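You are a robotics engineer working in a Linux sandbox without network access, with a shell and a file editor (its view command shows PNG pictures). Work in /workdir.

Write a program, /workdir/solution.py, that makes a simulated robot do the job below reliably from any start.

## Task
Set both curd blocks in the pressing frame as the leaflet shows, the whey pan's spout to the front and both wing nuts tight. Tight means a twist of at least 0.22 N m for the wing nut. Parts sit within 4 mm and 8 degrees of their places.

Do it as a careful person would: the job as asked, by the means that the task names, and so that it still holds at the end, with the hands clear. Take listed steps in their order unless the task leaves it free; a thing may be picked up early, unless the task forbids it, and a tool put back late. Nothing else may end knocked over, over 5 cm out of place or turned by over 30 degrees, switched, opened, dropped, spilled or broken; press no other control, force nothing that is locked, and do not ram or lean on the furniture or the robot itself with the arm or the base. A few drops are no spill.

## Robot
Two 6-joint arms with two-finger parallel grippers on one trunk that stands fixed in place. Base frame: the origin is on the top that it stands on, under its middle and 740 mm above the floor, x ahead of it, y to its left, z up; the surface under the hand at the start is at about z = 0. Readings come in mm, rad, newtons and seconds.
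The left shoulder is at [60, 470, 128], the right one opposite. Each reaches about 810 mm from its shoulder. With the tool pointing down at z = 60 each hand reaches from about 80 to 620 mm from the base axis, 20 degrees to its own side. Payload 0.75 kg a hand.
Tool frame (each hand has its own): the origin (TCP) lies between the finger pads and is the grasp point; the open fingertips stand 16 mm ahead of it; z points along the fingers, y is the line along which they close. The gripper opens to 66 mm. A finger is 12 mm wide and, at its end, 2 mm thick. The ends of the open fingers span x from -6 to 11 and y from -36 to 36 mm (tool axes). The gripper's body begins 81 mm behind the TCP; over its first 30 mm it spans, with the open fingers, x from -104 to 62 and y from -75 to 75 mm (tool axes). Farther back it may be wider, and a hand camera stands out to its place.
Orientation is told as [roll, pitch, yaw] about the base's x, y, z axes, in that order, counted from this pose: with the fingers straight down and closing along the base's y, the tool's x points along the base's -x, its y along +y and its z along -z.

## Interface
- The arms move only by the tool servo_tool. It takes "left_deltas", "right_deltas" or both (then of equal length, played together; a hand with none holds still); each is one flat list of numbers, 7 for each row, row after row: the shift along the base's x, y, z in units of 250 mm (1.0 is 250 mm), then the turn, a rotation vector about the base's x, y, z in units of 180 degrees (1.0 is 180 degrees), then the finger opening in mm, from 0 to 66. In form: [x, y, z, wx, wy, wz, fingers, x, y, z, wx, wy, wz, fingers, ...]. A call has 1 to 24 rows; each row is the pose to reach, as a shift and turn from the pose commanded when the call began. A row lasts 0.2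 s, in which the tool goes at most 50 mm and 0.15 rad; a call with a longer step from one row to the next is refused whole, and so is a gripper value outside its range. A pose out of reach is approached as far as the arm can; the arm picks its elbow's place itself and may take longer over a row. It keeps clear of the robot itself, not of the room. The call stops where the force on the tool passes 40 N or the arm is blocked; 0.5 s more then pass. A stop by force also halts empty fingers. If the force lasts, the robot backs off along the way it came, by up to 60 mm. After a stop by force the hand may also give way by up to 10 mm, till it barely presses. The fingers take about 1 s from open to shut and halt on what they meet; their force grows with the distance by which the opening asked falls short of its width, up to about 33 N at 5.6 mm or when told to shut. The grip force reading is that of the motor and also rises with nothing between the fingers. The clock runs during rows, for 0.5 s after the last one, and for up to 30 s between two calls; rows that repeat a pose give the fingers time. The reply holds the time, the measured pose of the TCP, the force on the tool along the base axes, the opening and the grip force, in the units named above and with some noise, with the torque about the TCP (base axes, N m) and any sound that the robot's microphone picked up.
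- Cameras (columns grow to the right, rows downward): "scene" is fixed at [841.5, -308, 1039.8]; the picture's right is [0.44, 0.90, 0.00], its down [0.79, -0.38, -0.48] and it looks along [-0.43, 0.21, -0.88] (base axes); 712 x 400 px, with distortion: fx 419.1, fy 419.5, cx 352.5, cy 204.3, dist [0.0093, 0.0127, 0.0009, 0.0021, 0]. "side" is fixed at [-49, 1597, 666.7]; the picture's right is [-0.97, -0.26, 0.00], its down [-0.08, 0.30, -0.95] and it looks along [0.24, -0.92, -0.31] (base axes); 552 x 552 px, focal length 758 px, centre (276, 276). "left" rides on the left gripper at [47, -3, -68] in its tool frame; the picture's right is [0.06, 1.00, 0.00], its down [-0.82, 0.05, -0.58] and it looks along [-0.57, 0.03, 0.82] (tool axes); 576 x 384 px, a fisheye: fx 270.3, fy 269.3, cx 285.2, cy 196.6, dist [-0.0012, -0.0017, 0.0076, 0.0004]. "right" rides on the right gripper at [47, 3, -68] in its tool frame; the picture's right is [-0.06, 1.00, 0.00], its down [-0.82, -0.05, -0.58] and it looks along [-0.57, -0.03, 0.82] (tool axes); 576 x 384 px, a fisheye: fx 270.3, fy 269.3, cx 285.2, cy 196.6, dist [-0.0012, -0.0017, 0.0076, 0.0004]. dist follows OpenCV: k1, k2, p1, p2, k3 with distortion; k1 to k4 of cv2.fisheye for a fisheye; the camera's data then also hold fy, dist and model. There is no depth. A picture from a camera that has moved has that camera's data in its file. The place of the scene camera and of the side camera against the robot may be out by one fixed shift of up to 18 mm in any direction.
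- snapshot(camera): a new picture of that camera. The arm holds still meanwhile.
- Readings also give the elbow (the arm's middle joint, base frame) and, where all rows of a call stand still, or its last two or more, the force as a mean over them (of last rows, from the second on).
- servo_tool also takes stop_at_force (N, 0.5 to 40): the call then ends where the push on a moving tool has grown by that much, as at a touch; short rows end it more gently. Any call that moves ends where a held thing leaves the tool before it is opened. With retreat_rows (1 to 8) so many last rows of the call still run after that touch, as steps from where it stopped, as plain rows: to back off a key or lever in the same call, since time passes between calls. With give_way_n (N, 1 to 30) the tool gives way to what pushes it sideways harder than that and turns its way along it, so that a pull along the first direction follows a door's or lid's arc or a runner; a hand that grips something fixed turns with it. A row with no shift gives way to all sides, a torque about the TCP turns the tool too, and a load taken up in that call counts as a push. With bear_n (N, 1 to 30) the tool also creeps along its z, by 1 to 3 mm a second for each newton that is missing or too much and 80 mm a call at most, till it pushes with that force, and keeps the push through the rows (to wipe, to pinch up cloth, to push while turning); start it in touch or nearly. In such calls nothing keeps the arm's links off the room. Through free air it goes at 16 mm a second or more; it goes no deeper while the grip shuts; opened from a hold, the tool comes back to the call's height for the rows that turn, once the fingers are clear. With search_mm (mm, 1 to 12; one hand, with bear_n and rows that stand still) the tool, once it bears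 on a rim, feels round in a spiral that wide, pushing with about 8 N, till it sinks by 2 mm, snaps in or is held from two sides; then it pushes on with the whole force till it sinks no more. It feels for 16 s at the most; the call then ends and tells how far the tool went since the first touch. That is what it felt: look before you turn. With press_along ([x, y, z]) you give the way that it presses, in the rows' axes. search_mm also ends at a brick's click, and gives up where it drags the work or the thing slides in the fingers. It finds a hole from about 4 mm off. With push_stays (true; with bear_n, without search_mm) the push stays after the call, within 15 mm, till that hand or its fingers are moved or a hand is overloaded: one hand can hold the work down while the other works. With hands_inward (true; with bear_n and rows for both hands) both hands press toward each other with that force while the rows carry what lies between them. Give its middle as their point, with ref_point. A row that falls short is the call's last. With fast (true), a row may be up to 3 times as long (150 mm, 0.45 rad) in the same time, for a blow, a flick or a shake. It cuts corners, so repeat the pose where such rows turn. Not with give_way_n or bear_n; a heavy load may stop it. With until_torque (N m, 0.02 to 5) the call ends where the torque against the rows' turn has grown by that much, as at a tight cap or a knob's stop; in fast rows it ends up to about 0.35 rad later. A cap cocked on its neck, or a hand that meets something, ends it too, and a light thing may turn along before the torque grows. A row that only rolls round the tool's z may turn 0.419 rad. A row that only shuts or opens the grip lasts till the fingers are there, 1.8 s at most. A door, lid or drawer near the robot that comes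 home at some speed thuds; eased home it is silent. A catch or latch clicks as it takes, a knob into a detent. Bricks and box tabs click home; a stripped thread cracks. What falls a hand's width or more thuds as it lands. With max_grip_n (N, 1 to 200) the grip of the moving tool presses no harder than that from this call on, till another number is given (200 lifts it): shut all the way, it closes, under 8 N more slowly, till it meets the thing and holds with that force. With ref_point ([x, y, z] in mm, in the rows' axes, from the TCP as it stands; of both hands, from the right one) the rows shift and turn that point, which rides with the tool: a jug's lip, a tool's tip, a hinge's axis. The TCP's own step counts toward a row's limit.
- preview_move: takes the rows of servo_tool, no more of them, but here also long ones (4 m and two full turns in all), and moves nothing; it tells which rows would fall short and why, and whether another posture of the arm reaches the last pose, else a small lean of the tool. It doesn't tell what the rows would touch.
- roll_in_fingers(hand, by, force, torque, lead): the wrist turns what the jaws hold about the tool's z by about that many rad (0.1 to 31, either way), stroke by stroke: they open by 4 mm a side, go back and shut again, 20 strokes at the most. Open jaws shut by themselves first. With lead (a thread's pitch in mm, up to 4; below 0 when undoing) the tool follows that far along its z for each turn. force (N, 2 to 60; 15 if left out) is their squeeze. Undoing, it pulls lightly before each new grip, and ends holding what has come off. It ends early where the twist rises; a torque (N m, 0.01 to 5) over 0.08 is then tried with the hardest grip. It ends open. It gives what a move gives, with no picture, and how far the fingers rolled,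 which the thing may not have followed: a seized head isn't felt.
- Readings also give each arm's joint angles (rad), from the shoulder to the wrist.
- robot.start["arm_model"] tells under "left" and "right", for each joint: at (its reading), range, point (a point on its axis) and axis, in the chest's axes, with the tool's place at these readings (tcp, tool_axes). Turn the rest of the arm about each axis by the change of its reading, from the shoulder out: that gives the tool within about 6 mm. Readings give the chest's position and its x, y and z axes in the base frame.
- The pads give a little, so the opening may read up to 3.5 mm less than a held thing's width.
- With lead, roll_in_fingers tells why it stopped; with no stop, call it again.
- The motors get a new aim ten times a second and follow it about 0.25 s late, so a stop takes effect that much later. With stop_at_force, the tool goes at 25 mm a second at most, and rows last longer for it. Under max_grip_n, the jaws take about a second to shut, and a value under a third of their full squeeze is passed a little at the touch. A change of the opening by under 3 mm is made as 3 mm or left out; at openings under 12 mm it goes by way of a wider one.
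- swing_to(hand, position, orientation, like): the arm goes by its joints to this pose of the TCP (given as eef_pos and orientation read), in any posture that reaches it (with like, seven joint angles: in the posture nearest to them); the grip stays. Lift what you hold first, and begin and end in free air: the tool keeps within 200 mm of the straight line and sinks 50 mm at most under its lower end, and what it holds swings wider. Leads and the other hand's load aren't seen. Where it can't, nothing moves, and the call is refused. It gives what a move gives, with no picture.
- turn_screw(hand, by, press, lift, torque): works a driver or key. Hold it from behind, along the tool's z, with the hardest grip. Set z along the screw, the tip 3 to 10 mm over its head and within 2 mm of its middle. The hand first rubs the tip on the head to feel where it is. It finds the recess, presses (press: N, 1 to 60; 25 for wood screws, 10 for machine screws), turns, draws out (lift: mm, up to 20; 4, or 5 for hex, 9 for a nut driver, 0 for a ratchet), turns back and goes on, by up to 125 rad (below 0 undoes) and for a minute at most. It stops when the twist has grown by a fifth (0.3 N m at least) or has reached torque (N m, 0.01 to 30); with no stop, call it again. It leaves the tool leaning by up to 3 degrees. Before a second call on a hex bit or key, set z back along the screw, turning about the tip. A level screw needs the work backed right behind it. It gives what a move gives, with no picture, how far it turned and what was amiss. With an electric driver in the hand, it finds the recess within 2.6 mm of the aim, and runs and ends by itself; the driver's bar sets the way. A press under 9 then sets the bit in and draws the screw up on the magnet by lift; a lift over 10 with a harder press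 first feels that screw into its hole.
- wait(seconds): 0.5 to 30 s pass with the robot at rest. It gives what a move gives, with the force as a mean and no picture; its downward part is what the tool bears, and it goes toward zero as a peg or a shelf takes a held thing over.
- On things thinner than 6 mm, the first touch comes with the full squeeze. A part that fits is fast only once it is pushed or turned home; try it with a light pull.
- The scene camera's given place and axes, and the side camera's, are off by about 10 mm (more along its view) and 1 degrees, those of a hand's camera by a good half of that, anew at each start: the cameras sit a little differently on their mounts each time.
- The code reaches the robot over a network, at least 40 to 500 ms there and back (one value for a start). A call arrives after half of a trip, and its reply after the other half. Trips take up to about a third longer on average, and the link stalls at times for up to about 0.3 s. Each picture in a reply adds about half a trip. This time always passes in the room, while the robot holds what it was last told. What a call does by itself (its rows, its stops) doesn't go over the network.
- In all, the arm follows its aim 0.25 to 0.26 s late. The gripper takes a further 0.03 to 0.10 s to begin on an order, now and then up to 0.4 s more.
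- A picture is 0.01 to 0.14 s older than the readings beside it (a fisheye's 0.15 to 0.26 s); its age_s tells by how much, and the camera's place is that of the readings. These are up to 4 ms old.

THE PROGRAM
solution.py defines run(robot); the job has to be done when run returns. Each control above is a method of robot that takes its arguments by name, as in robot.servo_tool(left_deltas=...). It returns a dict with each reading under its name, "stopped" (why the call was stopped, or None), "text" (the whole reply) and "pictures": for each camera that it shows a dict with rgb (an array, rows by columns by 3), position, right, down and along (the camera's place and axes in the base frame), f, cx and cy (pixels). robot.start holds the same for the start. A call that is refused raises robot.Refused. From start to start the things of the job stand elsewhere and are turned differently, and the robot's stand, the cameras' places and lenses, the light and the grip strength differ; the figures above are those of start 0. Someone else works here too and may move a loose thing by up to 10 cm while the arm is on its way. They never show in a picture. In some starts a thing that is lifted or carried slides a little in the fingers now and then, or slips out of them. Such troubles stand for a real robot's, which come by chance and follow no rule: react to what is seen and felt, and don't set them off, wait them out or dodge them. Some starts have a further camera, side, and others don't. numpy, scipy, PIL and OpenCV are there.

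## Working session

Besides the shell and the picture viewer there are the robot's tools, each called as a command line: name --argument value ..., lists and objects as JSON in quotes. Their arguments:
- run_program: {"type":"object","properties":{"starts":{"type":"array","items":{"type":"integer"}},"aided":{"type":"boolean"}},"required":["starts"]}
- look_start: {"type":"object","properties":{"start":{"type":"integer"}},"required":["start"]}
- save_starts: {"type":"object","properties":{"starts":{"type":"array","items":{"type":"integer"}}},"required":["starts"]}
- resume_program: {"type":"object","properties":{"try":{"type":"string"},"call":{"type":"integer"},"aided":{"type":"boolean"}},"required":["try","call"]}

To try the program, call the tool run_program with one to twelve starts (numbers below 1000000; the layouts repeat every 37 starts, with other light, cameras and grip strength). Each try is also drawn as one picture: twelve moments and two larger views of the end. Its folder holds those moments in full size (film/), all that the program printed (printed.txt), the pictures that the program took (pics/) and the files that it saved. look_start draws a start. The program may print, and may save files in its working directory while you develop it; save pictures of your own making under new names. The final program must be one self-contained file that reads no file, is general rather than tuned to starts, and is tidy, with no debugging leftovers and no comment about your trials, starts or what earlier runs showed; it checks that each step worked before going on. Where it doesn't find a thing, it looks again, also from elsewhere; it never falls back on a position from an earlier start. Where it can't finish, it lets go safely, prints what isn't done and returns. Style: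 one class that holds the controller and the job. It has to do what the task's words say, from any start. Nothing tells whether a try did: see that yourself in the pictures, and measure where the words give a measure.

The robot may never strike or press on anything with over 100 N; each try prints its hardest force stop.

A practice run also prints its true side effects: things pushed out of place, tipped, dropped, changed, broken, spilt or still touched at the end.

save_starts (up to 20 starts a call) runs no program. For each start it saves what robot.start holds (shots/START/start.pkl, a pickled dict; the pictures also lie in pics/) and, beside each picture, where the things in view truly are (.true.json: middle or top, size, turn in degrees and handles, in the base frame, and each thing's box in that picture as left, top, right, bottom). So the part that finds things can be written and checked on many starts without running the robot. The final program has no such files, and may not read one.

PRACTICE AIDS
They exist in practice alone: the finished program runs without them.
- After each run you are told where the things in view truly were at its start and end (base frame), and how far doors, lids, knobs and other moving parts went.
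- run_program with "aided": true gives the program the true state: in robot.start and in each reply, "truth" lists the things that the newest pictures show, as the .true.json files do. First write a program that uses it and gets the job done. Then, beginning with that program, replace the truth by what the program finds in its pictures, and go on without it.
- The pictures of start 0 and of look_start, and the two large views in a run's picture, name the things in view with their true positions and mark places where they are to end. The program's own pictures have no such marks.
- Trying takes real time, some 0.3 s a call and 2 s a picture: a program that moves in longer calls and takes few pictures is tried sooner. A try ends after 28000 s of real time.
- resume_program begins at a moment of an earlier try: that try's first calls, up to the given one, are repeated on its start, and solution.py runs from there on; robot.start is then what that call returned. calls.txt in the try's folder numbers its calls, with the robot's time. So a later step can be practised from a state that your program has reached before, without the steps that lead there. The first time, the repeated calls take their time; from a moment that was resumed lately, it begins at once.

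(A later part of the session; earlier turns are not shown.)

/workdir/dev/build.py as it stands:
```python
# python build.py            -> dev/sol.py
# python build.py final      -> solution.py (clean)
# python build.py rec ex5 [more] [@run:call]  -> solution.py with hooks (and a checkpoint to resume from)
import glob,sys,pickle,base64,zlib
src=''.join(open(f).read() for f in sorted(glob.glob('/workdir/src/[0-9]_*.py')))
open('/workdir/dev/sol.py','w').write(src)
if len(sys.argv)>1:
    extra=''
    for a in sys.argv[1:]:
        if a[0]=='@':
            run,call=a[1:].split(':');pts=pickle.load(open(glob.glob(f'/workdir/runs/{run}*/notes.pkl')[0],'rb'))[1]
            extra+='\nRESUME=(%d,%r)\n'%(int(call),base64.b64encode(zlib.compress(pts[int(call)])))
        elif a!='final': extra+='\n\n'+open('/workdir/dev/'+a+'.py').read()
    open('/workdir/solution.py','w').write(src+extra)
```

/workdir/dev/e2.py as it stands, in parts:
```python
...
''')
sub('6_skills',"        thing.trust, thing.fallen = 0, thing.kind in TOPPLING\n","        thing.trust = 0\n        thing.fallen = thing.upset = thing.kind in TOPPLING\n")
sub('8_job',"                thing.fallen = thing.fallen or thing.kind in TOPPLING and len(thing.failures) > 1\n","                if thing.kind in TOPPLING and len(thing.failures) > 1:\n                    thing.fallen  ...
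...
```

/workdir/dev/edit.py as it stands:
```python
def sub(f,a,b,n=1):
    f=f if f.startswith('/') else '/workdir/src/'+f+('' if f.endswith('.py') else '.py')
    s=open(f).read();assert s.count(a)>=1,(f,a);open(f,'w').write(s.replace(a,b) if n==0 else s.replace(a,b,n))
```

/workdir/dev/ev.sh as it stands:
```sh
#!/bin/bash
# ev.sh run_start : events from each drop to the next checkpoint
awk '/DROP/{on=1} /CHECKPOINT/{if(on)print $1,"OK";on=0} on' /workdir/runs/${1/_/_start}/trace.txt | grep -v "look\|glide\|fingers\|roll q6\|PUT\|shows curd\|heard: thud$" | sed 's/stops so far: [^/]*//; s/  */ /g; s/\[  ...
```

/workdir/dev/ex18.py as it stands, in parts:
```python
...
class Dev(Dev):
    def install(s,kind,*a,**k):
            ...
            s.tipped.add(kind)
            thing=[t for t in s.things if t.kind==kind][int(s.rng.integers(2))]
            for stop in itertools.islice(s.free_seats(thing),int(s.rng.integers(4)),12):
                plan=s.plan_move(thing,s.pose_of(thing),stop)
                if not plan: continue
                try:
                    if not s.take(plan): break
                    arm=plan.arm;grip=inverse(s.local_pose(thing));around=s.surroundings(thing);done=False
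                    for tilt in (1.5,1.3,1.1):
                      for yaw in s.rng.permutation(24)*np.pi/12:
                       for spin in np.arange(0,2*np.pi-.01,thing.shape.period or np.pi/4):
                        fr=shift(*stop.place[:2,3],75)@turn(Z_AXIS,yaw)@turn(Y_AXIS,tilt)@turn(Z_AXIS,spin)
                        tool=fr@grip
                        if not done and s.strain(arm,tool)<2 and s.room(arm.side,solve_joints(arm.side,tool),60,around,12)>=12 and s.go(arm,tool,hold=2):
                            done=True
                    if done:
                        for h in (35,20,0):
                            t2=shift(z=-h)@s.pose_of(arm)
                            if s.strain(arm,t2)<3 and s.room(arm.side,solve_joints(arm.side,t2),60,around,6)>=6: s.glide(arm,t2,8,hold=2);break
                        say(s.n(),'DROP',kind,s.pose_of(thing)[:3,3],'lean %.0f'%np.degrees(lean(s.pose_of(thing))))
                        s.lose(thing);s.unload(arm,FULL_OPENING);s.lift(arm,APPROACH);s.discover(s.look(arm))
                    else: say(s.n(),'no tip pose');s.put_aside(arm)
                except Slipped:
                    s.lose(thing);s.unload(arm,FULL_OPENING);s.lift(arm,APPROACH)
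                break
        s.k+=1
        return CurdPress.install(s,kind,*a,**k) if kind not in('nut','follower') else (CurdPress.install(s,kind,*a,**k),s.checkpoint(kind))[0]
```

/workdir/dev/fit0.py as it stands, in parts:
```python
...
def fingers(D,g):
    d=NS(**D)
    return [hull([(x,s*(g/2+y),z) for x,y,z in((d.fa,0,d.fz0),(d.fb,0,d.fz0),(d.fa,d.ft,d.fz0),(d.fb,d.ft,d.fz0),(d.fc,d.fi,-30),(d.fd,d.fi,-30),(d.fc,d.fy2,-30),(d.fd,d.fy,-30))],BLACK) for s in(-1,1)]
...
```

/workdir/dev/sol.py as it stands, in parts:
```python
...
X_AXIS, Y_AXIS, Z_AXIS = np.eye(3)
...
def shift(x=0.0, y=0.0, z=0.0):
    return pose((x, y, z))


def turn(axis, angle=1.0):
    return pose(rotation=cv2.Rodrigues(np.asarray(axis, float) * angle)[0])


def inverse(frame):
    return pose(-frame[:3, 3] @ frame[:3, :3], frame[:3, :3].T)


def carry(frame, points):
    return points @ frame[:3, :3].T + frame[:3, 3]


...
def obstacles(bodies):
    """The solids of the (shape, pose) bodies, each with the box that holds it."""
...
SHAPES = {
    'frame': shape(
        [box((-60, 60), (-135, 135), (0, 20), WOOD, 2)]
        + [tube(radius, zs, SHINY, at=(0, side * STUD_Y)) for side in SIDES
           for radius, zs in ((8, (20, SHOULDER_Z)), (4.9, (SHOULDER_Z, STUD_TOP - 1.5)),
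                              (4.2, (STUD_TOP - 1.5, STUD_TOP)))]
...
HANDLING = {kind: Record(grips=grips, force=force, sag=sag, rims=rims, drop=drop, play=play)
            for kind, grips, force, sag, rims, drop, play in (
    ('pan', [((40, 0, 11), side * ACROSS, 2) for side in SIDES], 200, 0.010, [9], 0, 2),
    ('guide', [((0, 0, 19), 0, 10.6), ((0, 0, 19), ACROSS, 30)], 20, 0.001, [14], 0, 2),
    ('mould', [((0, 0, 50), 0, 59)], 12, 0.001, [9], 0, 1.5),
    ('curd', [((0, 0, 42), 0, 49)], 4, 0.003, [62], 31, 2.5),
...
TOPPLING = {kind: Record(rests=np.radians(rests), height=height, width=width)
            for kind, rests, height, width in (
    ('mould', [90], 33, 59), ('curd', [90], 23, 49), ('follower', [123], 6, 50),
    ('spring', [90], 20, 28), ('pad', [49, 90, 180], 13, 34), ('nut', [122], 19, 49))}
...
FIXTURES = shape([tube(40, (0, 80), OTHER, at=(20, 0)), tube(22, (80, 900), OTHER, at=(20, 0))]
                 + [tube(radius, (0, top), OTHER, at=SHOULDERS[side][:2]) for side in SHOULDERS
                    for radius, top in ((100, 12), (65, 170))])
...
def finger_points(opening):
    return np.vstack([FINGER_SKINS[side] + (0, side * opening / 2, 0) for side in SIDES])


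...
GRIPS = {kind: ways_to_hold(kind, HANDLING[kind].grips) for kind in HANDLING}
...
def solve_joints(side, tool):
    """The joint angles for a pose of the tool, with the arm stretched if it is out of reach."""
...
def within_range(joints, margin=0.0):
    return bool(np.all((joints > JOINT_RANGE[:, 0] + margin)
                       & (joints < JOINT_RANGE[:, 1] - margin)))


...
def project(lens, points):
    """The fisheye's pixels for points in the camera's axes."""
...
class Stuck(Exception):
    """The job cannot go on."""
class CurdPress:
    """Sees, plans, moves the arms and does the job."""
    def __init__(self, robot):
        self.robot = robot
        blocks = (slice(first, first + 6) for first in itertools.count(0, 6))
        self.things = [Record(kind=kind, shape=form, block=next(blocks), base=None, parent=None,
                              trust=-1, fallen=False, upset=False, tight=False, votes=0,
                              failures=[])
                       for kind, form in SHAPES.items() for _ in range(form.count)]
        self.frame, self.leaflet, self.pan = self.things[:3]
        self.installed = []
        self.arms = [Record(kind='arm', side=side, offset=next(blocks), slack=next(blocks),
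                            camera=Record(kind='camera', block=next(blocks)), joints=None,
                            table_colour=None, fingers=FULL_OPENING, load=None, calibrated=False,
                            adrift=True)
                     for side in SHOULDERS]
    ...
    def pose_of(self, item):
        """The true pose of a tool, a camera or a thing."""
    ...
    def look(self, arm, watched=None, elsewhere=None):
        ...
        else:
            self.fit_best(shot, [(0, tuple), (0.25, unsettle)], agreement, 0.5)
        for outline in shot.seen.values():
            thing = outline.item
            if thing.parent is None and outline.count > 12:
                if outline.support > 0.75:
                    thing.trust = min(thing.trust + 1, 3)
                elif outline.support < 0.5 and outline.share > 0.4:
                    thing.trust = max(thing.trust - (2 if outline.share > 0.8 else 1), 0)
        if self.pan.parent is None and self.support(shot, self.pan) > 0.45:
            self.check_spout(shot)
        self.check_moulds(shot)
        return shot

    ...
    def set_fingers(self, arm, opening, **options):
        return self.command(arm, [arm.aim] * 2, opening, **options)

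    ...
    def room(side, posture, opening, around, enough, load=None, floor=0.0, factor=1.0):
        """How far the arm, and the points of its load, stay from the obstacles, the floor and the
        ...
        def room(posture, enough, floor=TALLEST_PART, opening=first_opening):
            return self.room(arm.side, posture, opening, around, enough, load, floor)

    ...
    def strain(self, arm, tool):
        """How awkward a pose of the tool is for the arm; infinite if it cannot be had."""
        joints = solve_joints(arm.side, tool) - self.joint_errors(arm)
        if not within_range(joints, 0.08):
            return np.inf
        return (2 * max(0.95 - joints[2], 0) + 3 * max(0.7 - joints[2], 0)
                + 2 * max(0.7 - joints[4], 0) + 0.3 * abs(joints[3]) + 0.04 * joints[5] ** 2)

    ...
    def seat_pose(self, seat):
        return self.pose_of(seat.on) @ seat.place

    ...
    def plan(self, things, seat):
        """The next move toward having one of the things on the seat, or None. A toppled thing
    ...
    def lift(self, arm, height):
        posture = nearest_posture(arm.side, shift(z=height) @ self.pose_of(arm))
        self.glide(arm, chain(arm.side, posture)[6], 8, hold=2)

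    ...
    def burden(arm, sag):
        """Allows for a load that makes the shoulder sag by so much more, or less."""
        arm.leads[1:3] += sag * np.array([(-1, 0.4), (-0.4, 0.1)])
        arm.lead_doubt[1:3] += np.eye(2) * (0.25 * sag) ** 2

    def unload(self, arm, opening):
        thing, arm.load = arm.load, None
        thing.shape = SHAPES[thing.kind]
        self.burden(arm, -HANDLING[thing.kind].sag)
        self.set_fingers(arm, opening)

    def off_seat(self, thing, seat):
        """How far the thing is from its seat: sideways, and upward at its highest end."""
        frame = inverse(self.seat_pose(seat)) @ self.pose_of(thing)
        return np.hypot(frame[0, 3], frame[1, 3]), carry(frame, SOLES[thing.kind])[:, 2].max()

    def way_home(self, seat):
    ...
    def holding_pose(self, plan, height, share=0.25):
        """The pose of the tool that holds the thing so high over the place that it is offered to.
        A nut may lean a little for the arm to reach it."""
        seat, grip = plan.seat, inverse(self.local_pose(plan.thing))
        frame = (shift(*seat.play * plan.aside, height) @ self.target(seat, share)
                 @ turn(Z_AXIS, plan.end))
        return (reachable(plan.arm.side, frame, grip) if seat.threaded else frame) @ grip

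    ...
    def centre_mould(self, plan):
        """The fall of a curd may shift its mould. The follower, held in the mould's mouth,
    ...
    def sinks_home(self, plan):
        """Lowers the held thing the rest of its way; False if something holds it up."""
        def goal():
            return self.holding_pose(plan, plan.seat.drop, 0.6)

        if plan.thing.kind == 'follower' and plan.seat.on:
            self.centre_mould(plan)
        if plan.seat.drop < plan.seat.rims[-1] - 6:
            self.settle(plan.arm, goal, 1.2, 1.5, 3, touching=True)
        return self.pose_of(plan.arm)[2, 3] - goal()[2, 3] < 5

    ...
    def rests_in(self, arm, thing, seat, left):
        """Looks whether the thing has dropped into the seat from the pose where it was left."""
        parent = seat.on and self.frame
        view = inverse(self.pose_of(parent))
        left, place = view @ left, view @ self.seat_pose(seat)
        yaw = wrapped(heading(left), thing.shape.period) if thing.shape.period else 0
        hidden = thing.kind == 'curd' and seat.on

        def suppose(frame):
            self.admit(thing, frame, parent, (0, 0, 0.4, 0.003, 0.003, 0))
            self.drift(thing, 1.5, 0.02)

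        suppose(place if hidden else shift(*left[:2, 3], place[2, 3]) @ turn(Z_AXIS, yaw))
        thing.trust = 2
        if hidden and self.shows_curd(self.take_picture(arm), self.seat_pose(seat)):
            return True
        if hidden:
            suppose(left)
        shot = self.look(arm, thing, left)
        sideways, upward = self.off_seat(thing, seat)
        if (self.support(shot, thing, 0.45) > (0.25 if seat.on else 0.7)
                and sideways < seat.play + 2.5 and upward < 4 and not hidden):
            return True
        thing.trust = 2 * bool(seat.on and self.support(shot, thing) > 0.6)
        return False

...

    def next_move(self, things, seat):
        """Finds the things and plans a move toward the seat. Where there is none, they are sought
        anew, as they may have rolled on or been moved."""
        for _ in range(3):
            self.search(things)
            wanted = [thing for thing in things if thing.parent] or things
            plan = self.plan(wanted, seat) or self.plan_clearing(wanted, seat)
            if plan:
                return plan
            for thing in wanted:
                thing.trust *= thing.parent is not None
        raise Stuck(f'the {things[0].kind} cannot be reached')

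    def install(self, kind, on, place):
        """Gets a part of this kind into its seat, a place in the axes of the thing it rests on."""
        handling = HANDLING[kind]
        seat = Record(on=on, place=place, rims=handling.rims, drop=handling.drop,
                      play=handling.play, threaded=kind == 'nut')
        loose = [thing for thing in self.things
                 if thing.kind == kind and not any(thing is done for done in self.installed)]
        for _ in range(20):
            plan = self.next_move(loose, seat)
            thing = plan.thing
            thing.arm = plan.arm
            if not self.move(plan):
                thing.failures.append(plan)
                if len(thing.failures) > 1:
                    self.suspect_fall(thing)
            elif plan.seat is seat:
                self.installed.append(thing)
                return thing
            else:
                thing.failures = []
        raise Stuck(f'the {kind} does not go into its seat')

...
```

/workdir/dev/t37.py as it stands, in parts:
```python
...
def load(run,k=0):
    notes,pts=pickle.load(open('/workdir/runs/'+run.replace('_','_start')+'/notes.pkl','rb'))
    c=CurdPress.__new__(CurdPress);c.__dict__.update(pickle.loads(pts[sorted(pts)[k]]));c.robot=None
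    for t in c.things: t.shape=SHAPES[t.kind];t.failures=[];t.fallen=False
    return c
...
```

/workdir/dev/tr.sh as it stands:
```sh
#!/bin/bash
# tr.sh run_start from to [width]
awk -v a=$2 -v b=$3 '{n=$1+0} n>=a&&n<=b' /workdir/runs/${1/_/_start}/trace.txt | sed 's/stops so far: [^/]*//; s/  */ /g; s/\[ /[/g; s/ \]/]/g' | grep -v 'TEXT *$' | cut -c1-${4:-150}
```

```bash
cd /workdir/dev; python - <<'EOF'
from edit import sub
sub('6_skills','''        """Lowers the held thing the rest of its way; False if something holds it up."""
        def goal():
            return self.holding_pose(plan, plan.seat.drop, 0.6)

        if plan.thing.kind == 'follower' and plan.seat.on:
            self.centre_mould(plan)
        if plan.seat.drop < plan.seat.rims[-1] - 6:
''','''        """Lowers the held thing the rest of its way; False if something holds it up. With a curd
        the fingertips stay above the mould's mouth, in which they could not open."""
        seat = plan.seat

        def goal():
            tool = self.holding_pose(plan, seat.drop, 0.6)
            if plan.thing.kind == 'curd' and seat.on:
                tips = carry(tool, finger_points(0))[:, 2].min() - self.seat_pose(seat)[2, 3]
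                tool = shift(z=max(seat.rims[0] + 4.5 - tips, 0)) @ tool
            return tool

        if plan.thing.kind == 'follower' and seat.on:
            self.centre_mould(plan)
        if seat.drop < seat.rims[-1] - 6:
''')
sub('6_skills','''    def unload(self, arm, opening):
        thing, arm.load = arm.load, None
        thing.shape = SHAPES[thing.kind]
        self.burden(arm, -HANDLING[thing.kind].sag)
        self.set_fingers(arm, opening)
''','''    def unload(self, arm, opening):
        """Opens the fingers. If they spread against something, they rise off it first."""
        thing, arm.load = arm.load, None
        thing.shape = SHAPES[thing.kind]
        self.burden(arm, -HANDLING[thing.kind].sag)
        self.set_fingers(arm, opening)
        if arm.opening < opening - 6:
            self.set_fingers(arm, max(arm.opening - 4, 0))
            self.lift(arm, 10)
            self.set_fingers(arm, opening)
''')
EOF
python build.py; cat > t74.py <<'EOF'
# streaks of low support of installed things
from sol import *
import pickle,glob,re,sys,collections
lens=None
res=collections.defaultdict(list)
for d in sorted(glob.glob('/workdir/runs/04[0-9]_*')):
    try: notes,pts=pickle.load(open(d+'/notes.pkl','rb'))
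    except Exception: continue
    lens=dict(f=270.3,fy=269.3,cx=285.2,cy=196.6,dist=[-0.0012,-0.0017,0.0076,0.0004])
    streak=collections.defaultdict(list);worst={}
    for n in sorted(notes):
        N=notes[n];poses=N['poses']
        if len(poses)<16: continue
        fr=poses[0][1];V=inverse(N['cam'])
        for kind,sup,px,*_ in N['out']:
            c=[(np.linalg.norm(project(lens,carry(V@p,SHAPES[k].middle))-px.mean(0)),i) for i,(k,p) in enumerate(poses) if k==kind]
            i=min(c)[1];p=poses[i][1];loc=(inverse(fr)@p)[:3,3]
            if kind in('frame','leaflet') or abs(loc[0])>6 or abs(loc[1])>115 or loc[2]<15 or np.linalg.norm(carry(p,SHAPES[kind].middle)-N['tool'][:3,3])<40 or len(px)<20: continue
            key=(kind,int(round(loc[1]/48)))
            if sup<0.3: streak[key].append((n,round(sup,2),len(px)))
            elif sup>0.45: streak[key]=[]
            if len(streak[key])>len(worst.get(key,[])): worst[key]=list(streak[key])
    for k,w in worst.items():
        if len(w)>=2: print(d.split('/')[-1],k,len(w),w[:5])
EOF
python t74.py
```

```text
042_start58 ('pan', 0) 2 [(84, np.float64(0.19), 54), (90, np.float64(0.0), 20)]
043_start160 ('pan', 0) 2 [(242, np.float64(0.22), 41), (247, np.float64(0.24), 33)]
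043_start85 ('pan', 0) 2 [(75, np.float64(0.29), 156), (77, np.float64(0.27), 152)]
043_start85 ('mould', -1) 3 [(224, np.float64(0.18), 90), (226, np.float64(0.18), 102), (228, np.float64(0.27), 121)]
046_start1 ('pan', 0) 2 [(173, np.float64(0.2), 38), (177, np.float64(0.2), 41)]
046_start14 ('pan', 0) 2 [(104, np.float64(0.26), 77), (108, np.float64(0.28), 75)]
046_start20 ('pan', 0) 3 [(397, np.float64(0.12), 73), (399, np.float64(0.11), 55), (404, np.float64(0.14), 63)]
047_start13 ('pan', 0) 2 [(259, np.float64(0.06), 34), (264, np.float64(0.1), 41)]
047_start13 ('mould', -1) 25 [(213, np.float64(0.03), 39), (215, np.float64(0.02), 30), (240, np.float64(0.07), 23), (242, np.float64(0.16), 31), (244, np.float64(0.12), 38)]
047_start13 ('follower', -1) 2 [(276, np.float64(0.1), 81), (278, np.float64(0.13), 56)]
047_start2 ('pan', 0) 2 [(404, np.float64(0.28), 26), (406, np.float64(0.23), 20)]
047_start21 ('pan', 0) 2 [(98, np.float64(0.25), 25), (100, np.float64(0.24), 21)]
```

```bash
cd /workdir/dev; python - <<'EOF'
from edit import sub
sub('3_sight','''                              trust=-1, fallen=False, upset=False, tight=False, votes=0,
                              failures=[])''','''                              trust=-1, misses=0, fallen=False, upset=False, tight=False,
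                              votes=0, failures=[])''')
sub('3_sight','''                    thing.trust = max(thing.trust - (2 if outline.share > 0.8 else 1), 0)
''','''                    thing.trust = max(thing.trust - (2 if outline.share > 0.8 else 1), 0)
            elif thing.parent is self.frame and watched and outline.count > 20:
                thing.misses = thing.misses + (outline.support < 0.3) if outline.support < 0.45 else 0
''')
sub('3_sight','''                thing.misses = thing.misses + (outline.support < 0.3) if outline.support < 0.45 else 0
''','''                thing.misses = (thing.misses + (outline.support < 0.3)) * (outline.support < 0.45)
''')
sub('8_job','''    def next_move(self''','''    def check_stacks(self):
        """Ends the job if an installed part has not shown in its seat in many pictures on end."""
        for thing in self.installed:
            if thing.kind in TOPPLING and thing.misses > 7:
                self.installed = [done for done in self.installed if done is not thing]
                raise Stuck(f'a {thing.kind} has been knocked out of its seat')

    def next_move(self''')
sub('8_job','''            plan = self.next_move(loose, seat)
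''','''            self.check_stacks()
            plan = self.next_move(loose, seat)
''')
sub('6_skills','''        thing.trust = 2
        if hidden and''','''        thing.trust, thing.misses = 2, 0
        if hidden and''')
sub('/workdir/dev/ex18.py','''                    for tilt in (1.5,1.3,1.1):
''','''                    for tilt,hz in itertools.product((1.5,1.25,1.0),(70,95,120,150)):
''')
sub('/workdir/dev/ex18.py','stop.place[:2,3],75)','stop.place[:2,3],hz)')
sub('/workdir/dev/ex18.py','s.strain(arm,tool)<2 and','s.strain(arm,tool)<4 and')
sub('/workdir/dev/ex18.py','for h in (35,20,0):','for h in (90,70,50,35,20,0):')
sub('/workdir/dev/ex18.py','s.strain(arm,t2)<3 and','s.strain(arm,t2)<4 and s.pose_of(thing)[2,3]-h>30 and')
EOF
python build.py; cat > t75.py <<'EOF'
from sol import *
# is there a tipping pose at all?
for kind in ('nut','follower'):
    g=GRIPS[kind][0].tool;n=0
    for tilt,hz in itertools.product((1.5,1.25,1.0),(70,95,120,150)):
        c=0
        for yaw in np.arange(24)*np.pi/12:
            for spin in np.arange(0,2*np.pi-.01,SHAPES[kind].period or np.pi/4):
                tool=shift(210,-60,hz)@turn(Z_AXIS,yaw)@turn(Y_AXIS,tilt)@turn(Z_AXIS,spin)@g
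                j=solve_joints('right',tool)
                c+=within_range(j,0.08) and CurdPress.room('right',j,60,obstacles([(FIXTURES,np.eye(4))]),12)>=12
        print(kind,tilt,hz,c,end=' | ')
EOF
python t75.py; python build.py rec ex5 ex18
```

```text
nut 1.5 70 0 | nut 1.5 95 2 | nut 1.5 120 2 | nut 1.5 150 0 | nut 1.25 70 6 | nut 1.25 95 6 | nut 1.25 120 5 | nut 1.25 150 2 | nut 1.0 70 8 | nut 1.0 95 7 | nut 1.0 120 7 | nut 1.0 150 6 | follower 1.5 70 0 | follower 1.5 95 4 | follower 1.5 120 6 | follower 1.5 150 3 | follower 1.25 70 12 | follower 1.25 95 14 | follower 1.25 120 14 | follower 1.25 150 15 | follower 1.0 70 32 | follower 1.0 95 38 | follower 1.0 120 44 | follower 1.0 150 53 | 
```

run_program --starts '[13,4,9,30]'

```text
start 13: the program ran to its end; ended at 1596 s after 760 calls; force stops 0; side effects: none; picture: runs/048_start13/film.png
truly, at the start (base frame, mm): whey pan middle [175.0, 181.0, 9.0], turned -56.0 degrees; mould guide middle [359.0, 224.0, 15.0], turned -78.0 degrees; baby mould middle [549.0, -352.0, 33.0], turned -85.0 degrees; curd block middle [511.0, -159.0, 23.0], turned -107.0 degrees; mould follower middle [284.0, -47.0, 18.0], turned -110.0 degrees; press spring middle [183.0, -280.0, 20.0], turned 28.0 degrees; spring pad middle [303.0, 398.0, 9.0], turned -13.0 degrees; baby mould middle [290.0, -499.0, 33.0], turned -136.0 degrees; curd block middle [410.0, -310.0, 23.0], turned 177.0 degrees; mould follower middle [246.0, -165.0, 18.0], turned -154.0 degrees; press spring middle [232.0, -334.0, 20.0], turned -46.0 degrees; spring pad middle [376.0, 461.0, 9.0], turned -100.0 degrees; pressing bar middle [535.0, 201.0, 9.0], turned -87.0 degrees; wing nut middle [319.0, -327.0, 13.0],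 turned -22.0 degrees; wing nut middle [315.0, -415.0, 13.0], turned -85.0 degrees; leaflet middle [684.0, -71.0, 133.0], turned -92.0 degrees
truly, at the end (base frame, mm): whey pan middle [354.0, -41.0, 29.0], turned -90.0 degrees; mould guide middle [370.0, -41.0, 39.0], turned 90.0 degrees; baby mould middle [370.0, 7.0, 57.0], turned -41.0 degrees; curd block middle [368.0, 7.0, 51.0], turned -78.0 degrees; mould follower middle [370.0, -88.0, 92.0], turned -35.0 degrees; press spring middle [370.0, 9.0, 106.0], turned 28.0 degrees; spring pad middle [371.0, -88.0, 127.0], turned 137.0 degrees; baby mould middle [371.0, -89.0, 57.0], turned -92.0 degrees; curd block middle [370.0, -88.0, 51.0], turned -169.0 degrees; mould follower middle [370.0, 8.0, 92.0], turned -154.0 degrees; press spring middle [371.0, -88.0, 106.0], turned -46.0 degrees; spring pad middle [370.0, 9.0, 127.0], turned 170.0 degrees; pressing bar middle [371.0, -40.0, 146.0], turned -90.0 degrees; wing nut middle [370.0, 68.0, 167.0], turned -94.0 degrees; wing nut middle [370.0, -148.0, 167.0], turned 9.0 degrees
calls 760 cpu 80 15 2

start 4: the program ran to its end; ended at 1531 s after 736 calls; force stops 0; side effects: none; picture: runs/048_start4/film.png
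truly, at the start (base frame, mm): whey pan middle [242.0, 311.0, 9.0], turned -84.0 degrees; mould guide middle [439.0, 277.0, 15.0], turned -84.0 degrees; baby mould middle [682.0, -295.0, 33.0], turned 126.0 degrees; curd block middle [330.0, -164.0, 23.0], turned -58.0 degrees; mould follower middle [250.0, 136.0, 18.0], turned -56.0 degrees; press spring middle [574.0, -245.0, 20.0], turned -11.0 degrees; spring pad middle [261.0, 526.0, 9.0], turned -131.0 degrees; baby mould middle [200.0, -387.0, 33.0], turned -57.0 degrees; curd block middle [421.0, -223.0, 23.0], turned 107.0 degrees; mould follower middle [368.0, -379.0, 18.0], turned -77.0 degrees; press spring middle [223.0, 28.0, 20.0], turned -8.0 degrees; spring pad middle [357.0, 410.0, 9.0], turned 27.0 degrees; pressing bar middle [580.0, 425.0, 9.0], turned -64.0 degrees; wing nut middle [210.0, -124.0, 13.0], turned -62.0 degrees; wing nut middle [222.0, -208.0, 13.0], turned -123.0 degrees
truly, at the end (base frame, mm): whey pan middle [353.0, 60.0, 29.0], turned -90.0 degrees; mould guide middle [370.0, 60.0, 39.0], turned -90.0 degrees; baby mould middle [370.0, 107.0, 57.0], turned 171.0 degrees; curd block middle [369.0, 11.0, 51.0], turned -40.0 degrees; mould follower middle [370.0, 107.0, 92.0], turned -174.0 degrees; press spring middle [370.0, 12.0, 106.0], turned -14.0 degrees; spring pad middle [370.0, 108.0, 127.0], turned 169.0 degrees; baby mould middle [369.0, 12.0, 57.0], turned 78.0 degrees; curd block middle [370.0, 108.0, 51.0], turned -175.0 degrees; mould follower middle [369.0, 12.0, 92.0], turned 88.0 degrees; press spring middle [370.0, 107.0, 106.0], turned 6.0 degrees; spring pad middle [370.0, 13.0, 127.0], turned -3.0 degrees; pressing bar middle [369.0, 60.0, 146.0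], turned -90.0 degrees; wing nut middle [370.0, -48.0, 167.0], turned 15.0 degrees; wing nut middle [370.0, 168.0, 167.0], turned 100.0 degrees
calls 736 cpu 76 15 2

start 9: the program ran to its end; ended at 1432 s after 779 calls; force stops 0; side effects: none; picture: runs/048_start9/film.png
truly, at the start (base frame, mm): whey pan middle [152.0, 153.0, 9.0], turned -117.0 degrees; mould guide middle [321.0, 204.0, 15.0], turned -91.0 degrees; baby mould middle [176.0, -183.0, 33.0], turned -48.0 degrees; curd block middle [352.0, -296.0, 23.0], turned -122.0 degrees; mould follower middle [80.0, -313.0, 18.0], turned -13.0 degrees; press spring middle [240.0, -453.0, 20.0], turned -78.0 degrees; spring pad middle [151.0, 376.0, 9.0], turned -97.0 degrees; baby mould middle [388.0, -83.0, 33.0], turned -146.0 degrees; curd block middle [339.0, -378.0, 23.0], turned -92.0 degrees; mould follower middle [384.0, -487.0, 18.0], turned -53.0 degrees; press spring middle [440.0, -345.0, 20.0], turned -135.0 degrees; spring pad middle [475.0, 156.0, 9.0], turned -172.0 degrees; pressing bar middle [411.0, 137.0, 9.0], turned -89.0 degrees; wing nut middle [175.0, -327.0, 13.0], turned -117.0 degrees; wing nut middle [276.0, -346.0, 13.0], turned 112.0 degrees; leaflet middle [584.0, -90.0, 133.0], turned -90.0 degrees
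truly, at the end (base frame, mm): whey pan middle [253.0, -90.0, 29.0], turned -90.0 degrees; mould guide middle [270.0, -90.0, 39.0], turned 90.0 degrees; baby mould middle [270.0, -138.0, 57.0], turned -33.0 degrees; curd block middle [269.0, -42.0, 51.0], turned -91.0 degrees; mould follower middle [270.0, -42.0, 92.0], turned -22.0 degrees; press spring middle [270.0, -41.0, 106.0], turned -17.0 degrees; spring pad middle [271.0, -138.0, 127.0], turned 68.0 degrees; baby mould middle [270.0, -41.0, 57.0], turned -132.0 degrees; curd block middle [271.0, -137.0, 51.0], turned -56.0 degrees; mould follower middle [270.0, -138.0, 92.0], turned -120.0 degrees; press spring middle [271.0, -138.0, 106.0], turned -85.0 degrees; spring pad middle [270.0, -40.0, 127.0], turned 156.0 degrees; pressing bar middle [270.0, -89.0, 146.0], turned 90.0 degrees; wing nut middle [270.0, 18.0, 167.0], turned 165.0 degrees; wing nut middle [270.0, -198.0, 167.0], turned 16.0 degrees
calls 779 cpu 84 15 2

start 30: the program ran to its end; ended at 1631 s after 801 calls; force stops 0; side effects: none; picture: runs/048_start30/film.png
truly, at the start (base frame, mm): whey pan middle [285.0, 286.0, 9.0], turned -90.0 degrees; mould guide middle [398.0, 334.0, 15.0], turned 90.0 degrees; baby mould middle [610.0, -330.0, 33.0], turned 133.0 degrees; curd block middle [323.0, -121.0, 23.0], turned -71.0 degrees; mould follower middle [176.0, 122.0, 18.0], turned -148.0 degrees; press spring middle [150.0, -356.0, 20.0], turned -161.0 degrees; spring pad middle [99.0, 242.0, 9.0], turned 48.0 degrees; baby mould middle [527.0, -65.0, 33.0], turned 163.0 degrees; curd block middle [396.0, -269.0, 23.0], turned 150.0 degrees; mould follower middle [254.0, -27.0, 18.0], turned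 -157.0 degrees; press spring middle [433.0, -193.0, 20.0], turned 58.0 degrees; spring pad middle [341.0, 565.0, 9.0], turned 129.0 degrees; pressing bar middle [505.0, 150.0, 9.0], turned 85.0 degrees; wing nut middle [170.0, -41.0, 13.0], turned -106.0 degrees; wing nut middle [307.0, -297.0, 13.0], turned -100.0 degrees
truly, at the end (base frame, mm): whey pan middle [354.0, 59.0, 29.0], turned -90.0 degrees; mould guide middle [370.0, 60.0, 39.0], turned 90.0 degrees; baby mould middle [370.0, 108.0, 57.0], turned 178.0 degrees; curd block middle [370.0, 13.0, 51.0], turned -26.0 degrees; mould follower middle [370.0, 12.0, 92.0], turned -63.0 degrees; press spring middle [370.0, 13.0, 106.0], turned 64.0 degrees; spring pad middle [369.0, 108.0, 127.0], turned 79.0 degrees; baby mould middle [370.0, 13.0, 57.0], turned -173.0 degrees; curd block middle [371.0, 110.0, 51.0], turned -128.0 degrees; mould follower middle [370.0, 108.0, 92.0], turned -126.0 degrees; press spring middle [370.0, 108.0, 106.0], turned -32.0 degrees; spring pad middle [370.0, 13.0, 127.0], turned 86.0 degrees; pressing bar middle [371.0, 60.0, 146.0], turned 90.0 degrees; wing nut middle [370.0, 168.0, 167.0], turned 88.0 degrees; wing nut middle [370.0, -48.0, 167.0], turned 16.0 degrees
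calls 801 cpu 83 15 2
```

```bash
cd /workdir/dev; for s in 13 4 9 30; do echo "== $s"; grep -h "no tip" /workdir/runs/048_start$s/trace.txt; ./ev.sh 048_$s 130; done
```

```text
== 13
204 DROP follower [200 -60 148] lean 71
204 LOST follower [200 -60 148]
209 refound follower [217 -65 0] -> [110 -111 27] lean 123
209 TAKE follower right tilt 16 cost 0 lean 0 to 0 [245 -166 0]
240 OK
441 DROP nut [198 0 147] lean 56
441 LOST nut [198 0 147]
444 refound nut [189 -4 0] -> [180 125 15] lean 122
444 TAKE nut right tilt 0 cost 0 lean 0 to 0 [314 -416 -0]
471 OK
== 4
434 no tip pose
218 DROP follower [141 -29 74] lean 71
218 LOST follower [141 -29 74]
225 refound follower [158 -24 0] -> [195 -2 -0] lean 0
225 TAKE follower left tilt 0 cost 0 lean 0 to 0 [195 -2 -0]
252 OK
== 9
495 no tip pose
218 DROP follower [167 119 113] lean 57
218 LOST follower [167 119 113]
221 refound follower [168 104 0] -> [167 193 27] lean 123
221 TAKE follower right tilt 0 cost 0 lean 0 to 0 [73 -312 0]
226 take failed follower
228 refound follower [73 -311 0] -> [107 -259 -0] lean 0
228 TAKE follower right tilt 8 cost 0 lean 0 to 0 [107 -259 -0]
252 OK
== 30
236 DROP follower [200 -150 93] lean 85
236 LOST follower [200 -150 93]
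239 refound follower [215 -159 0] -> [47 -185 -0] lean 0
239 TAKE follower left tilt 0 cost 0 lean 0 to 0 [259 -24 0]
262 OK
462 DROP nut [200 1 93] lean 57
462 LOST nut [200 1 93]
465 refound nut [207 8 0] -> [199 5 -0] lean 0
465 TAKE nut right tilt 0 cost 1 lean 0 to 0 [199 5 -0]
490 not caught
501 not caught
514 not caught
526 TAKE nut right tilt 0 cost 1 lean 0 to 0 [316 -293 -0]
552 OK
```

```bash
cd /workdir/dev; f(){ ./tr.sh $1 $2 $3 150 | grep -v "look\|glide\|fingers\|roll q6\|PUT\|torque grew"; }; f 048_13 240 330; f 048_13 471 640; echo; f 048_9 252 330; echo; ./tr.sh 048_30 465 526 175 | grep -v "fingers" | sed 's/|.*//'
```

```text
240 CHECKPOINT follower
240 TAKE follower right tilt 81 cost 0.8 relay lean 123 to 33 [109.9 -111.4 27.5]
262 LOST follower [193. -52.5 13.7]
263 not seated follower
263 TAKE follower right tilt 0 cost 0.6 lean 0 to 0 [188.1 -51.7 -0.]
284 CHECKPOINT follower
284 TAKE spring right tilt 16 cost 0.3 lean 0 to 0 [182.4 -280.4 -0.]
304 TAKE spring right tilt 0 cost 0.0 lean 0 to 0 [230.7 -334.9 -0.]
325 TAKE pad left tilt 16 cost 0.5 lean 0 to 0 [377.1 460.6 0.]
471 CHECKPOINT nut
471 CHECKPOINT tighten
564 tight right gap 0.2
567 TAKE nut left tilt 126 cost 0.6 relay lean 122 to 122 [180.4 125.3 15.3]
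589 TAKE nut right tilt 81 cost 3.7 relay lean 124 to 34 [206. 66.7 15.]
613 TAKE nut left tilt 0 cost 0.6 lean 3 to 0 [189.6 61.1 -0.4]
640 CHECKPOINT nut
640 CHECKPOINT tighten

252 CHECKPOINT follower
252 TAKE follower left tilt 81 cost 2.2 relay lean 123 to 33 [167.5 193.2 27.5]
260 TEXT stopped in row 9 (left hand): the held thing left the tool; the commanded pose is now the measured one
260 LOST follower [167.4 191.7 56.8]
264 refound follower [167.9 206.8 0.] -> [175.6 144.3 -0.] lean 0
264 TAKE follower right tilt 24 cost 1.1 lean 0 to 0 [175.6 144.3 -0.]
290 CHECKPOINT follower
290 TAKE spring right tilt 0 cost 0.1 lean 0 to 0 [233.3 -451.7 -0.]
316 TAKE spring right tilt 0 cost 0.1 lean 0 to 0 [433.8 -345.3 -0.1]

 465 look l nut sup 0.09 rel [11.5 0.5 0.] lean 0.0 yaw -45.0 
465 refound nut [207.8 8.5 0.] -> [199.6 5.6 -0.] lean 0
465 TAKE nut right tilt 0 cost 1.7 lean 0 to 0 [199.6 5.6 -0.]
 469 look r nut sup 0.81 rel [-176.7 51.4 -164.4] lean 0.1 yaw -56.2 
 471 look r nut sup 0.71 rel [-177. 51.4 -164.4] lean 0.1 yaw -55.9 
 472 glide err [0.3 0.4 1.] [0.4 0. 0.1] F [-0.2 2.4 2.5] w 32.9 
 473 glide err [0.1 -0.6 -0.3] [0. 0.1 0.1] F [-2.1 -7.1 -0.5] w 32.9 
 475 glide err [-0.3 -0.5 -2.1] [-0.3 0.2 -0.] F [-0.1 -1.3 -3.2] w 18.6 
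 476 look r nut sup 0.92 rel [-176.5 51. -135.8] lean 0.5 yaw -55.9 inhand [0.6 0.2 0.8] [-0.1 0.7 -0.2] 
476 PUT [-20.1 16.5 -6.2 7.5]
 479 look r nut sup 0.97 rel [1.1 1.4 62.] lean 6.0 yaw 72.0 inhand [0.6 0.2 0.7] [-0.3 1. -0.3] 
 481 look r nut sup 0.86 rel [-0.2 -0. 17.3] lean 0.1 yaw 71.8 inhand [0.7 0.2 0.5] [-0.3 1.1 -0.4] 
 482 glide err [0.9 0.3 1.1] [-0. -0.2 -0.1] F [8.2 11. 3.6] w 18.6 
 483 look r nut sup 0.97 rel [0.6 0.5 8.9] lean 0.1 yaw 71.9 inhand [0.8 0.2 0.5] [-0.4 1.2 -0.5] 
 484 glide err [-0.2 0.4 1.4] [0.2 -0.1 -0.] F [7.3 9.8 4.8] w 18.6 
 485 look r nut sup 0.97 rel [0.1 0.3 8.3] lean 0.2 yaw 72.0 inhand [0.8 0.2 0.4] [-0.4 1.2 -0.5] 
 486 glide err [-0.4 -0.3 1.3] [0.2 -0.2 -0.1] F [3.6 5.9 0.6] w 18.9 
 487 look r nut sup 0.90 rel [-0.5 -0.3 0.2] lean 0.2 yaw 71.9 inhand [1.1 0.2 0.5] [-0.3 1.2 -0.5] 
488 TEXT stopped in row 11 (right hand): the torque grew by the amount asked; the commanded pose is now the measured one
490 not caught
490 PUT [-21.7 16.3 -5.2 6.9]
 492 look r nut sup 0.96 rel [0.9 1.4 30.] lean 1.4 yaw 71.4 inhand [1.5 0.1 0.6] [-0.5 1.8 -0.8] 
 494 look r nut sup 0.95 rel [-0.7 -0.8 21.8] lean 0.6 yaw 71.5 inhand [1.6 0.2 0.5] [-0.6 2. -0.8] 
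 495 glide err [0. 0.1 0.2] [0.3 -0. 0.1] F [6.3 10.2 2.8] w 18.9 
 496 look r nut sup 0.96 rel [-0.2 0.2 7.6] lean 0.4 yaw 71.8 inhand [1.6 0.2 0.4] [-0.7 2.1 -0.8] 
 497 glide err [0.2 -0.3 0.3] [0. -0.1 0.] F [8.1 8.6 2.1] w 18.9 
 498 look r nut sup 0.95 rel [-0. -0.4 -0.9] lean 0.2 yaw 72.0 inhand [1.9 0.2 0.4] [-0.7 2.1 -0.7] 
499 TEXT stopped in row 11 (right hand): the torque grew by the amount asked; the commanded pose is now the measured one
501 not caught
501 PUT [-19. 14.6 -6.3 6.1]
 503 look r nut sup 0.97 rel [-0.5 -0.3 31.1] lean 1.2 yaw 72.1 inhand [2.4 0.2 0.5] [-0.9 2.6 -0.3] 
 505 look r nut sup 0.90 rel [-0.1 0.1 19.2] lean 0.2 yaw 71.6 inhand [2.5 0.2 0.3] [-1.1 2.7 -0.3] 
 506 glide err [0.3 1. -1.4] [-0.1 0.2 0.1] F [8.9 11.8 3.4] w 18.9 
 507 look r nut sup 0.98 rel [0.1 1.1 6.2] lean 0.3 yaw 71.7 inhand [2.6 0.2 0.3] [-1.2 2.8 -0.3] 
 508 glide err [0.2 0. 0.1] [0.3 -0.1 0.1] F [7.5 10.9 3.4] w 18.9 
 509 look r nut sup 0.97 rel [0.2 -0. 7.1] lean 0.3 yaw 71.7 inhand [2.7 0.3 0.2] [-1.3 3. -0.3] 
 510 glide err [-0.1 -0.4 0.3] [0.2 -0.1 0.1] F [6.8 9.3 3.5] w 18.6 
 511 look r nut sup 0.96 rel [-0.3 -0.4 -1.] lean 0.2 yaw 71.8 inhand [2.9 0.3 0.2] [-1.3 2.9 -0.3] 
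512 TEXT stopped in row 9 (right hand): the torque grew by the amount asked; the commanded pose is now the measured one
514 not caught
514 PUT [-19. 15.6 -6.8 5.8]
 517 look r nut sup 0.99 rel [-0.5 0.8 105.8] lean 0.6 yaw -0.3 inhand [3.3 0.3 0.4] [-1.5 3.5 -0.3] 
 519 look r nut sup 0.99 rel [-1.2 0.9 15.6] lean 0.3 yaw -0.1 inhand [3.3 0.3 0.4] [-1.6 3.6 -0.3] 
 520 glide err [-0.5 0.6 0.7] [0.2 0.2 -0.1] F [1.4 1.2 1.4] w 18.6 
 521 look r nut sup 0.89 rel [-0.6 0.6 5.] lean 0.2 yaw -0.0 inhand [3.4 0.4 0.3] [-1.6 3.6 -0.3] 
 522 glide err [-0.3 0.2 0.3] [0. 0.1 -0.] F [0.8 2.1 0.7] w 18.6 
 523 look r nut sup 0.71 rel [-0.3 0.1 0.3] lean 0.1 yaw 0.0 inhand [3.4 0.4 0.3] [-1.6 3.5 -0.3] 
 525 glide err [0.7 -1. -2.4] [-0.1 -0. -0.2] F [0.1 -1.3 -4.2] w 33.8 
 526 look r nut sup 0.78 rel [-0.1 -0.3 -0.1] lean 0.1 yaw -0.6 
526 TAKE nut right tilt 0 cost 1.8 lean 0 to 0 [316.8 -293.3 -0.1]
```

```bash
cd /workdir/runs; grep -c "not caught" 0[34]*/trace.txt | grep -v ":0"; ls 0[34]*/trace.txt | wc -l; cd ../dev; ./tr.sh 048_30 526 556 175 | grep -v "fingers" | sed 's/|.*//' | tail -18; python - <<'EOF'
import pickle,numpy as np
np.set_printoptions(precision=2,suppress=True,linewidth=200)
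log=pickle.load(open('/workdir/runs/048_start30/log.pkl','rb'))
for n in list(range(484,491))+list(range(497,502))+list(range(544,551)):
    name,kw,rep=log[n]
    if name=='snapshot': continue
    print(n,name,len(kw.get('right_deltas',[]))//7,rep['right_eef_pos'],np.array(rep['right_joint angles']),rep['right_wrist_force'],rep['right_torque'],rep['stopped'])
EOF
python look.py 048_30 485 487 498 511 s=2 crop=190,100,400,290 cols=4
```

```text
031_start71/trace.txt:2
031_start72/trace.txt:1
048_start30/trace.txt:3
93
 532 glide err [-0.3 -0.5 -0.] [-0.1 0.3 0.2] F [1.4 1.2 2.3] w 33.8 
 534 glide err [-0.3 -0.2 -0.7] [0.2 0.1 -0.] F [0. -0.6 -4.2] w 18.6 
 535 look r nut sup 1.00 rel [-62.7 -248.4 -135.1] lean 0.9 yaw -10.5 inhand [0.8 -0.1 0.6] [0.2 1. -0.] 
535 PUT [-20. 15.8 -6.2 7.4]
 538 look r nut sup 0.96 rel [1.4 -1. 32.1] lean 0.7 yaw -63.1 inhand [1. -0.1 0.2] [0.3 1.2 0.1] 
 540 look r nut sup 0.86 rel [0.4 -1. 18.6] lean 0.2 yaw -62.9 inhand [1. -0.1 0.] [0.4 1.3 0.1] 
 541 glide err [0.7 -0.4 1.8] [-0. -0.2 0.1] F [6.4 9.3 3.7] w 18.6 
 542 look r nut sup 0.99 rel [0.6 -0.1 9.1] lean 0.1 yaw -63.0 inhand [1.1 -0.1 -0.1] [0.4 1.4 0.2] 
 543 glide err [-0.3 -0.1 1.4] [-0.1 0. 0.] F [5.9 6.8 1.] w 18.6 
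 544 look r nut sup 0.94 rel [-0.6 -0.3 0.3] lean 0.2 yaw -63.0 inhand [1.4 -0.1 -0.1] [0.4 1.5 0.2] 
 547 glide err [0.2 0.4 -4.1] [-0.5 0.4 0.] F [-6.5 -9.5 -10.3] w 18.9 
 548 look r nut sup 0.98 rel [0.4 -1. -2.5] lean 0.8 yaw 34.4 inhand [1.9 -0.1 -0.4] [0.7 1.4 0.3] 
 551 glide err [0.3 0.6 -7.8] [-0.5 0.6 -0.1] F [-4. -5.6 -4.4] w 33.8 
 552 look r nut sup 0.98 rel [0.3 -0.5 -0.3] lean 0.0 yaw 34.3 
552 CHECKPOINT nut
552 CHECKPOINT tighten
 555 look r nut sup 0.81 rel [-0. -0.3 -0.6] lean 0.1 yaw 34.5 
 556 roll q6 -1.251 () tool [-1. -107.5 223.9] F [-0.4 -0.5 0.6] T 0.01 -0.04 -0.03 w 65.8 False
484 servo_tool 4 [372.7, -57.6, 192.8] [ 0.94  0.68  0.    0.67 -0.04  1.84 -2.3 ] [7.3, 9.8, 4.8] [-0.18, 0.07, -0.03] None
486 servo_tool 8 [372.2, -58.2, 184.6] [ 0.94  0.66  0.    0.73 -0.04  1.8  -2.3 ] [3.6, 5.9, 0.6] [-0.04, -0.04, -0.03] None
488 servo_tool 24 [373.3, -55.9, 183.5] [ 0.94  0.71  0.    0.65 -0.04  1.86 -1.5 ] [0.4, -0.8, 3.7] [0.21, -0.09, -0.01] stopped in row 11 (right hand): the torque grew by the amount asked; the commanded pose is now the measured one
489 swing_to 0 [373.3, -56.0, 183.4] [ 0.94  0.7   0.    0.65 -0.04  1.86 -1.5 ] [3.1, 5.4, 2.1] [0.01, 0.02, 0.02] None
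490 servo_tool 16 [371.8, -58.7, 186.9] [ 0.94  0.65  0.    0.73 -0.04  1.8  -2.6 ] [3.6, 4.8, 0.7] [0.02, 0.02, -0.03] None
497 servo_tool 8 [373.4, -58.0, 183.7] [ 0.94  0.66  0.    0.73 -0.06  1.79 -2.3 ] [8.1, 8.6, 2.1] [-0.19, 0.18, 0.04] None
499 servo_tool 24 [374.0, -56.1, 183.9] [ 0.94  0.72  0.    0.61 -0.06  1.89 -1.45] [1.7, 3.0, 6.4] [0.06, 0.01, -0.01] stopped in row 11 (right hand): the torque grew by the amount asked; the commanded pose is now the measured one
500 swing_to 0 [374.0, -56.1, 183.9] [ 0.94  0.72  0.    0.61 -0.06  1.89 -1.45] [3.7, 4.8, 4.5] [0.03, 0.01, 0.05] None
501 servo_tool 16 [373.5, -58.5, 184.0] [ 0.94  0.65  0.    0.74 -0.05  1.78 -2.6 ] [5.3, 6.9, 0.4] [-0.04, -0.02, -0.06] None
545 servo_tool 24 [376.9, -55.4, 183.9] [ 0.93  0.75  0.    0.56 -0.02  1.92  0.09] [1.8, 3.6, 6.8] [-0.16, 0.0, 0.01] None
546 servo_tool 23 [375.8, -60.2, 182.5] [0.91 0.67 0.   0.72 0.01 1.81 2.28] [7.1, 7.8, 3.3] [-0.13, 0.17, 0.08] None
547 servo_tool 7 [376.0, -59.8, 183.0] [0.91 0.69 0.   0.68 0.   1.83 2.29] [-6.5, -9.5, -10.3] [0.11, -0.27, 0.03] None
549 servo_tool 1 [375.9, -59.9, 182.9] [0.91 0.69 0.   0.68 0.   1.83 2.29] [-2.8, -3.4, -6.1] [0.11, -0.11, 0.02] None
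550 servo_tool 2 [375.9, -60.0, 182.8] [0.91 0.69 0.   0.68 0.   1.83 2.28] [2.3, 2.4, 1.7] [-0.11, 0.08, 0.0] None
```

View /workdir/tmp/look.png

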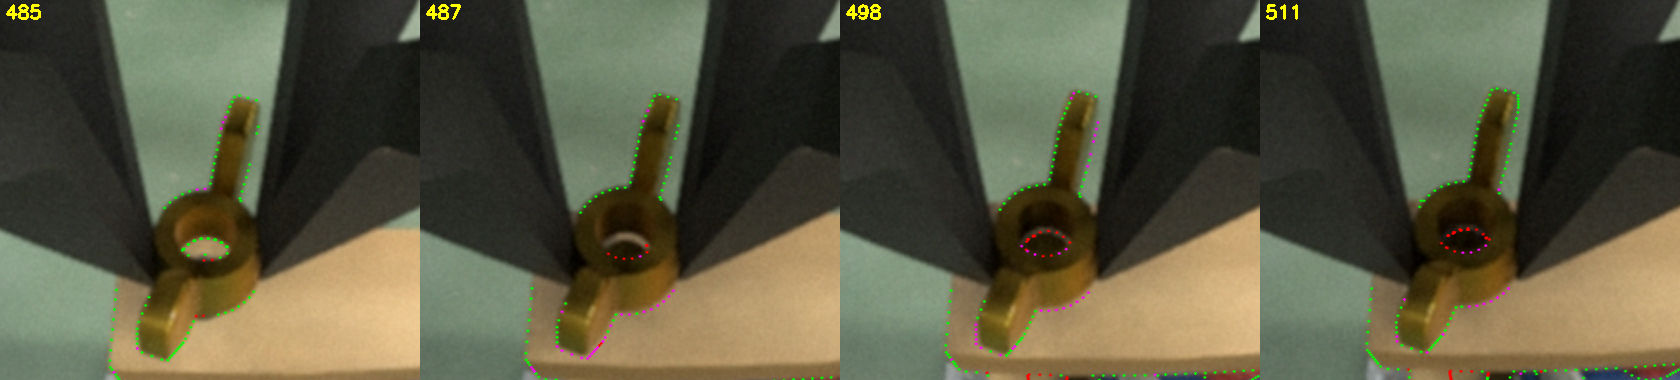

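```bash
cd /workdir/dev; python build.py final; cp ../solution.py ../tmp/final_v8.py; rm -rf ../tmp/src_v8; cp -r ../src ../tmp/src_v8; python build.py rec ex5 ex16
```

```text
(no output)
```

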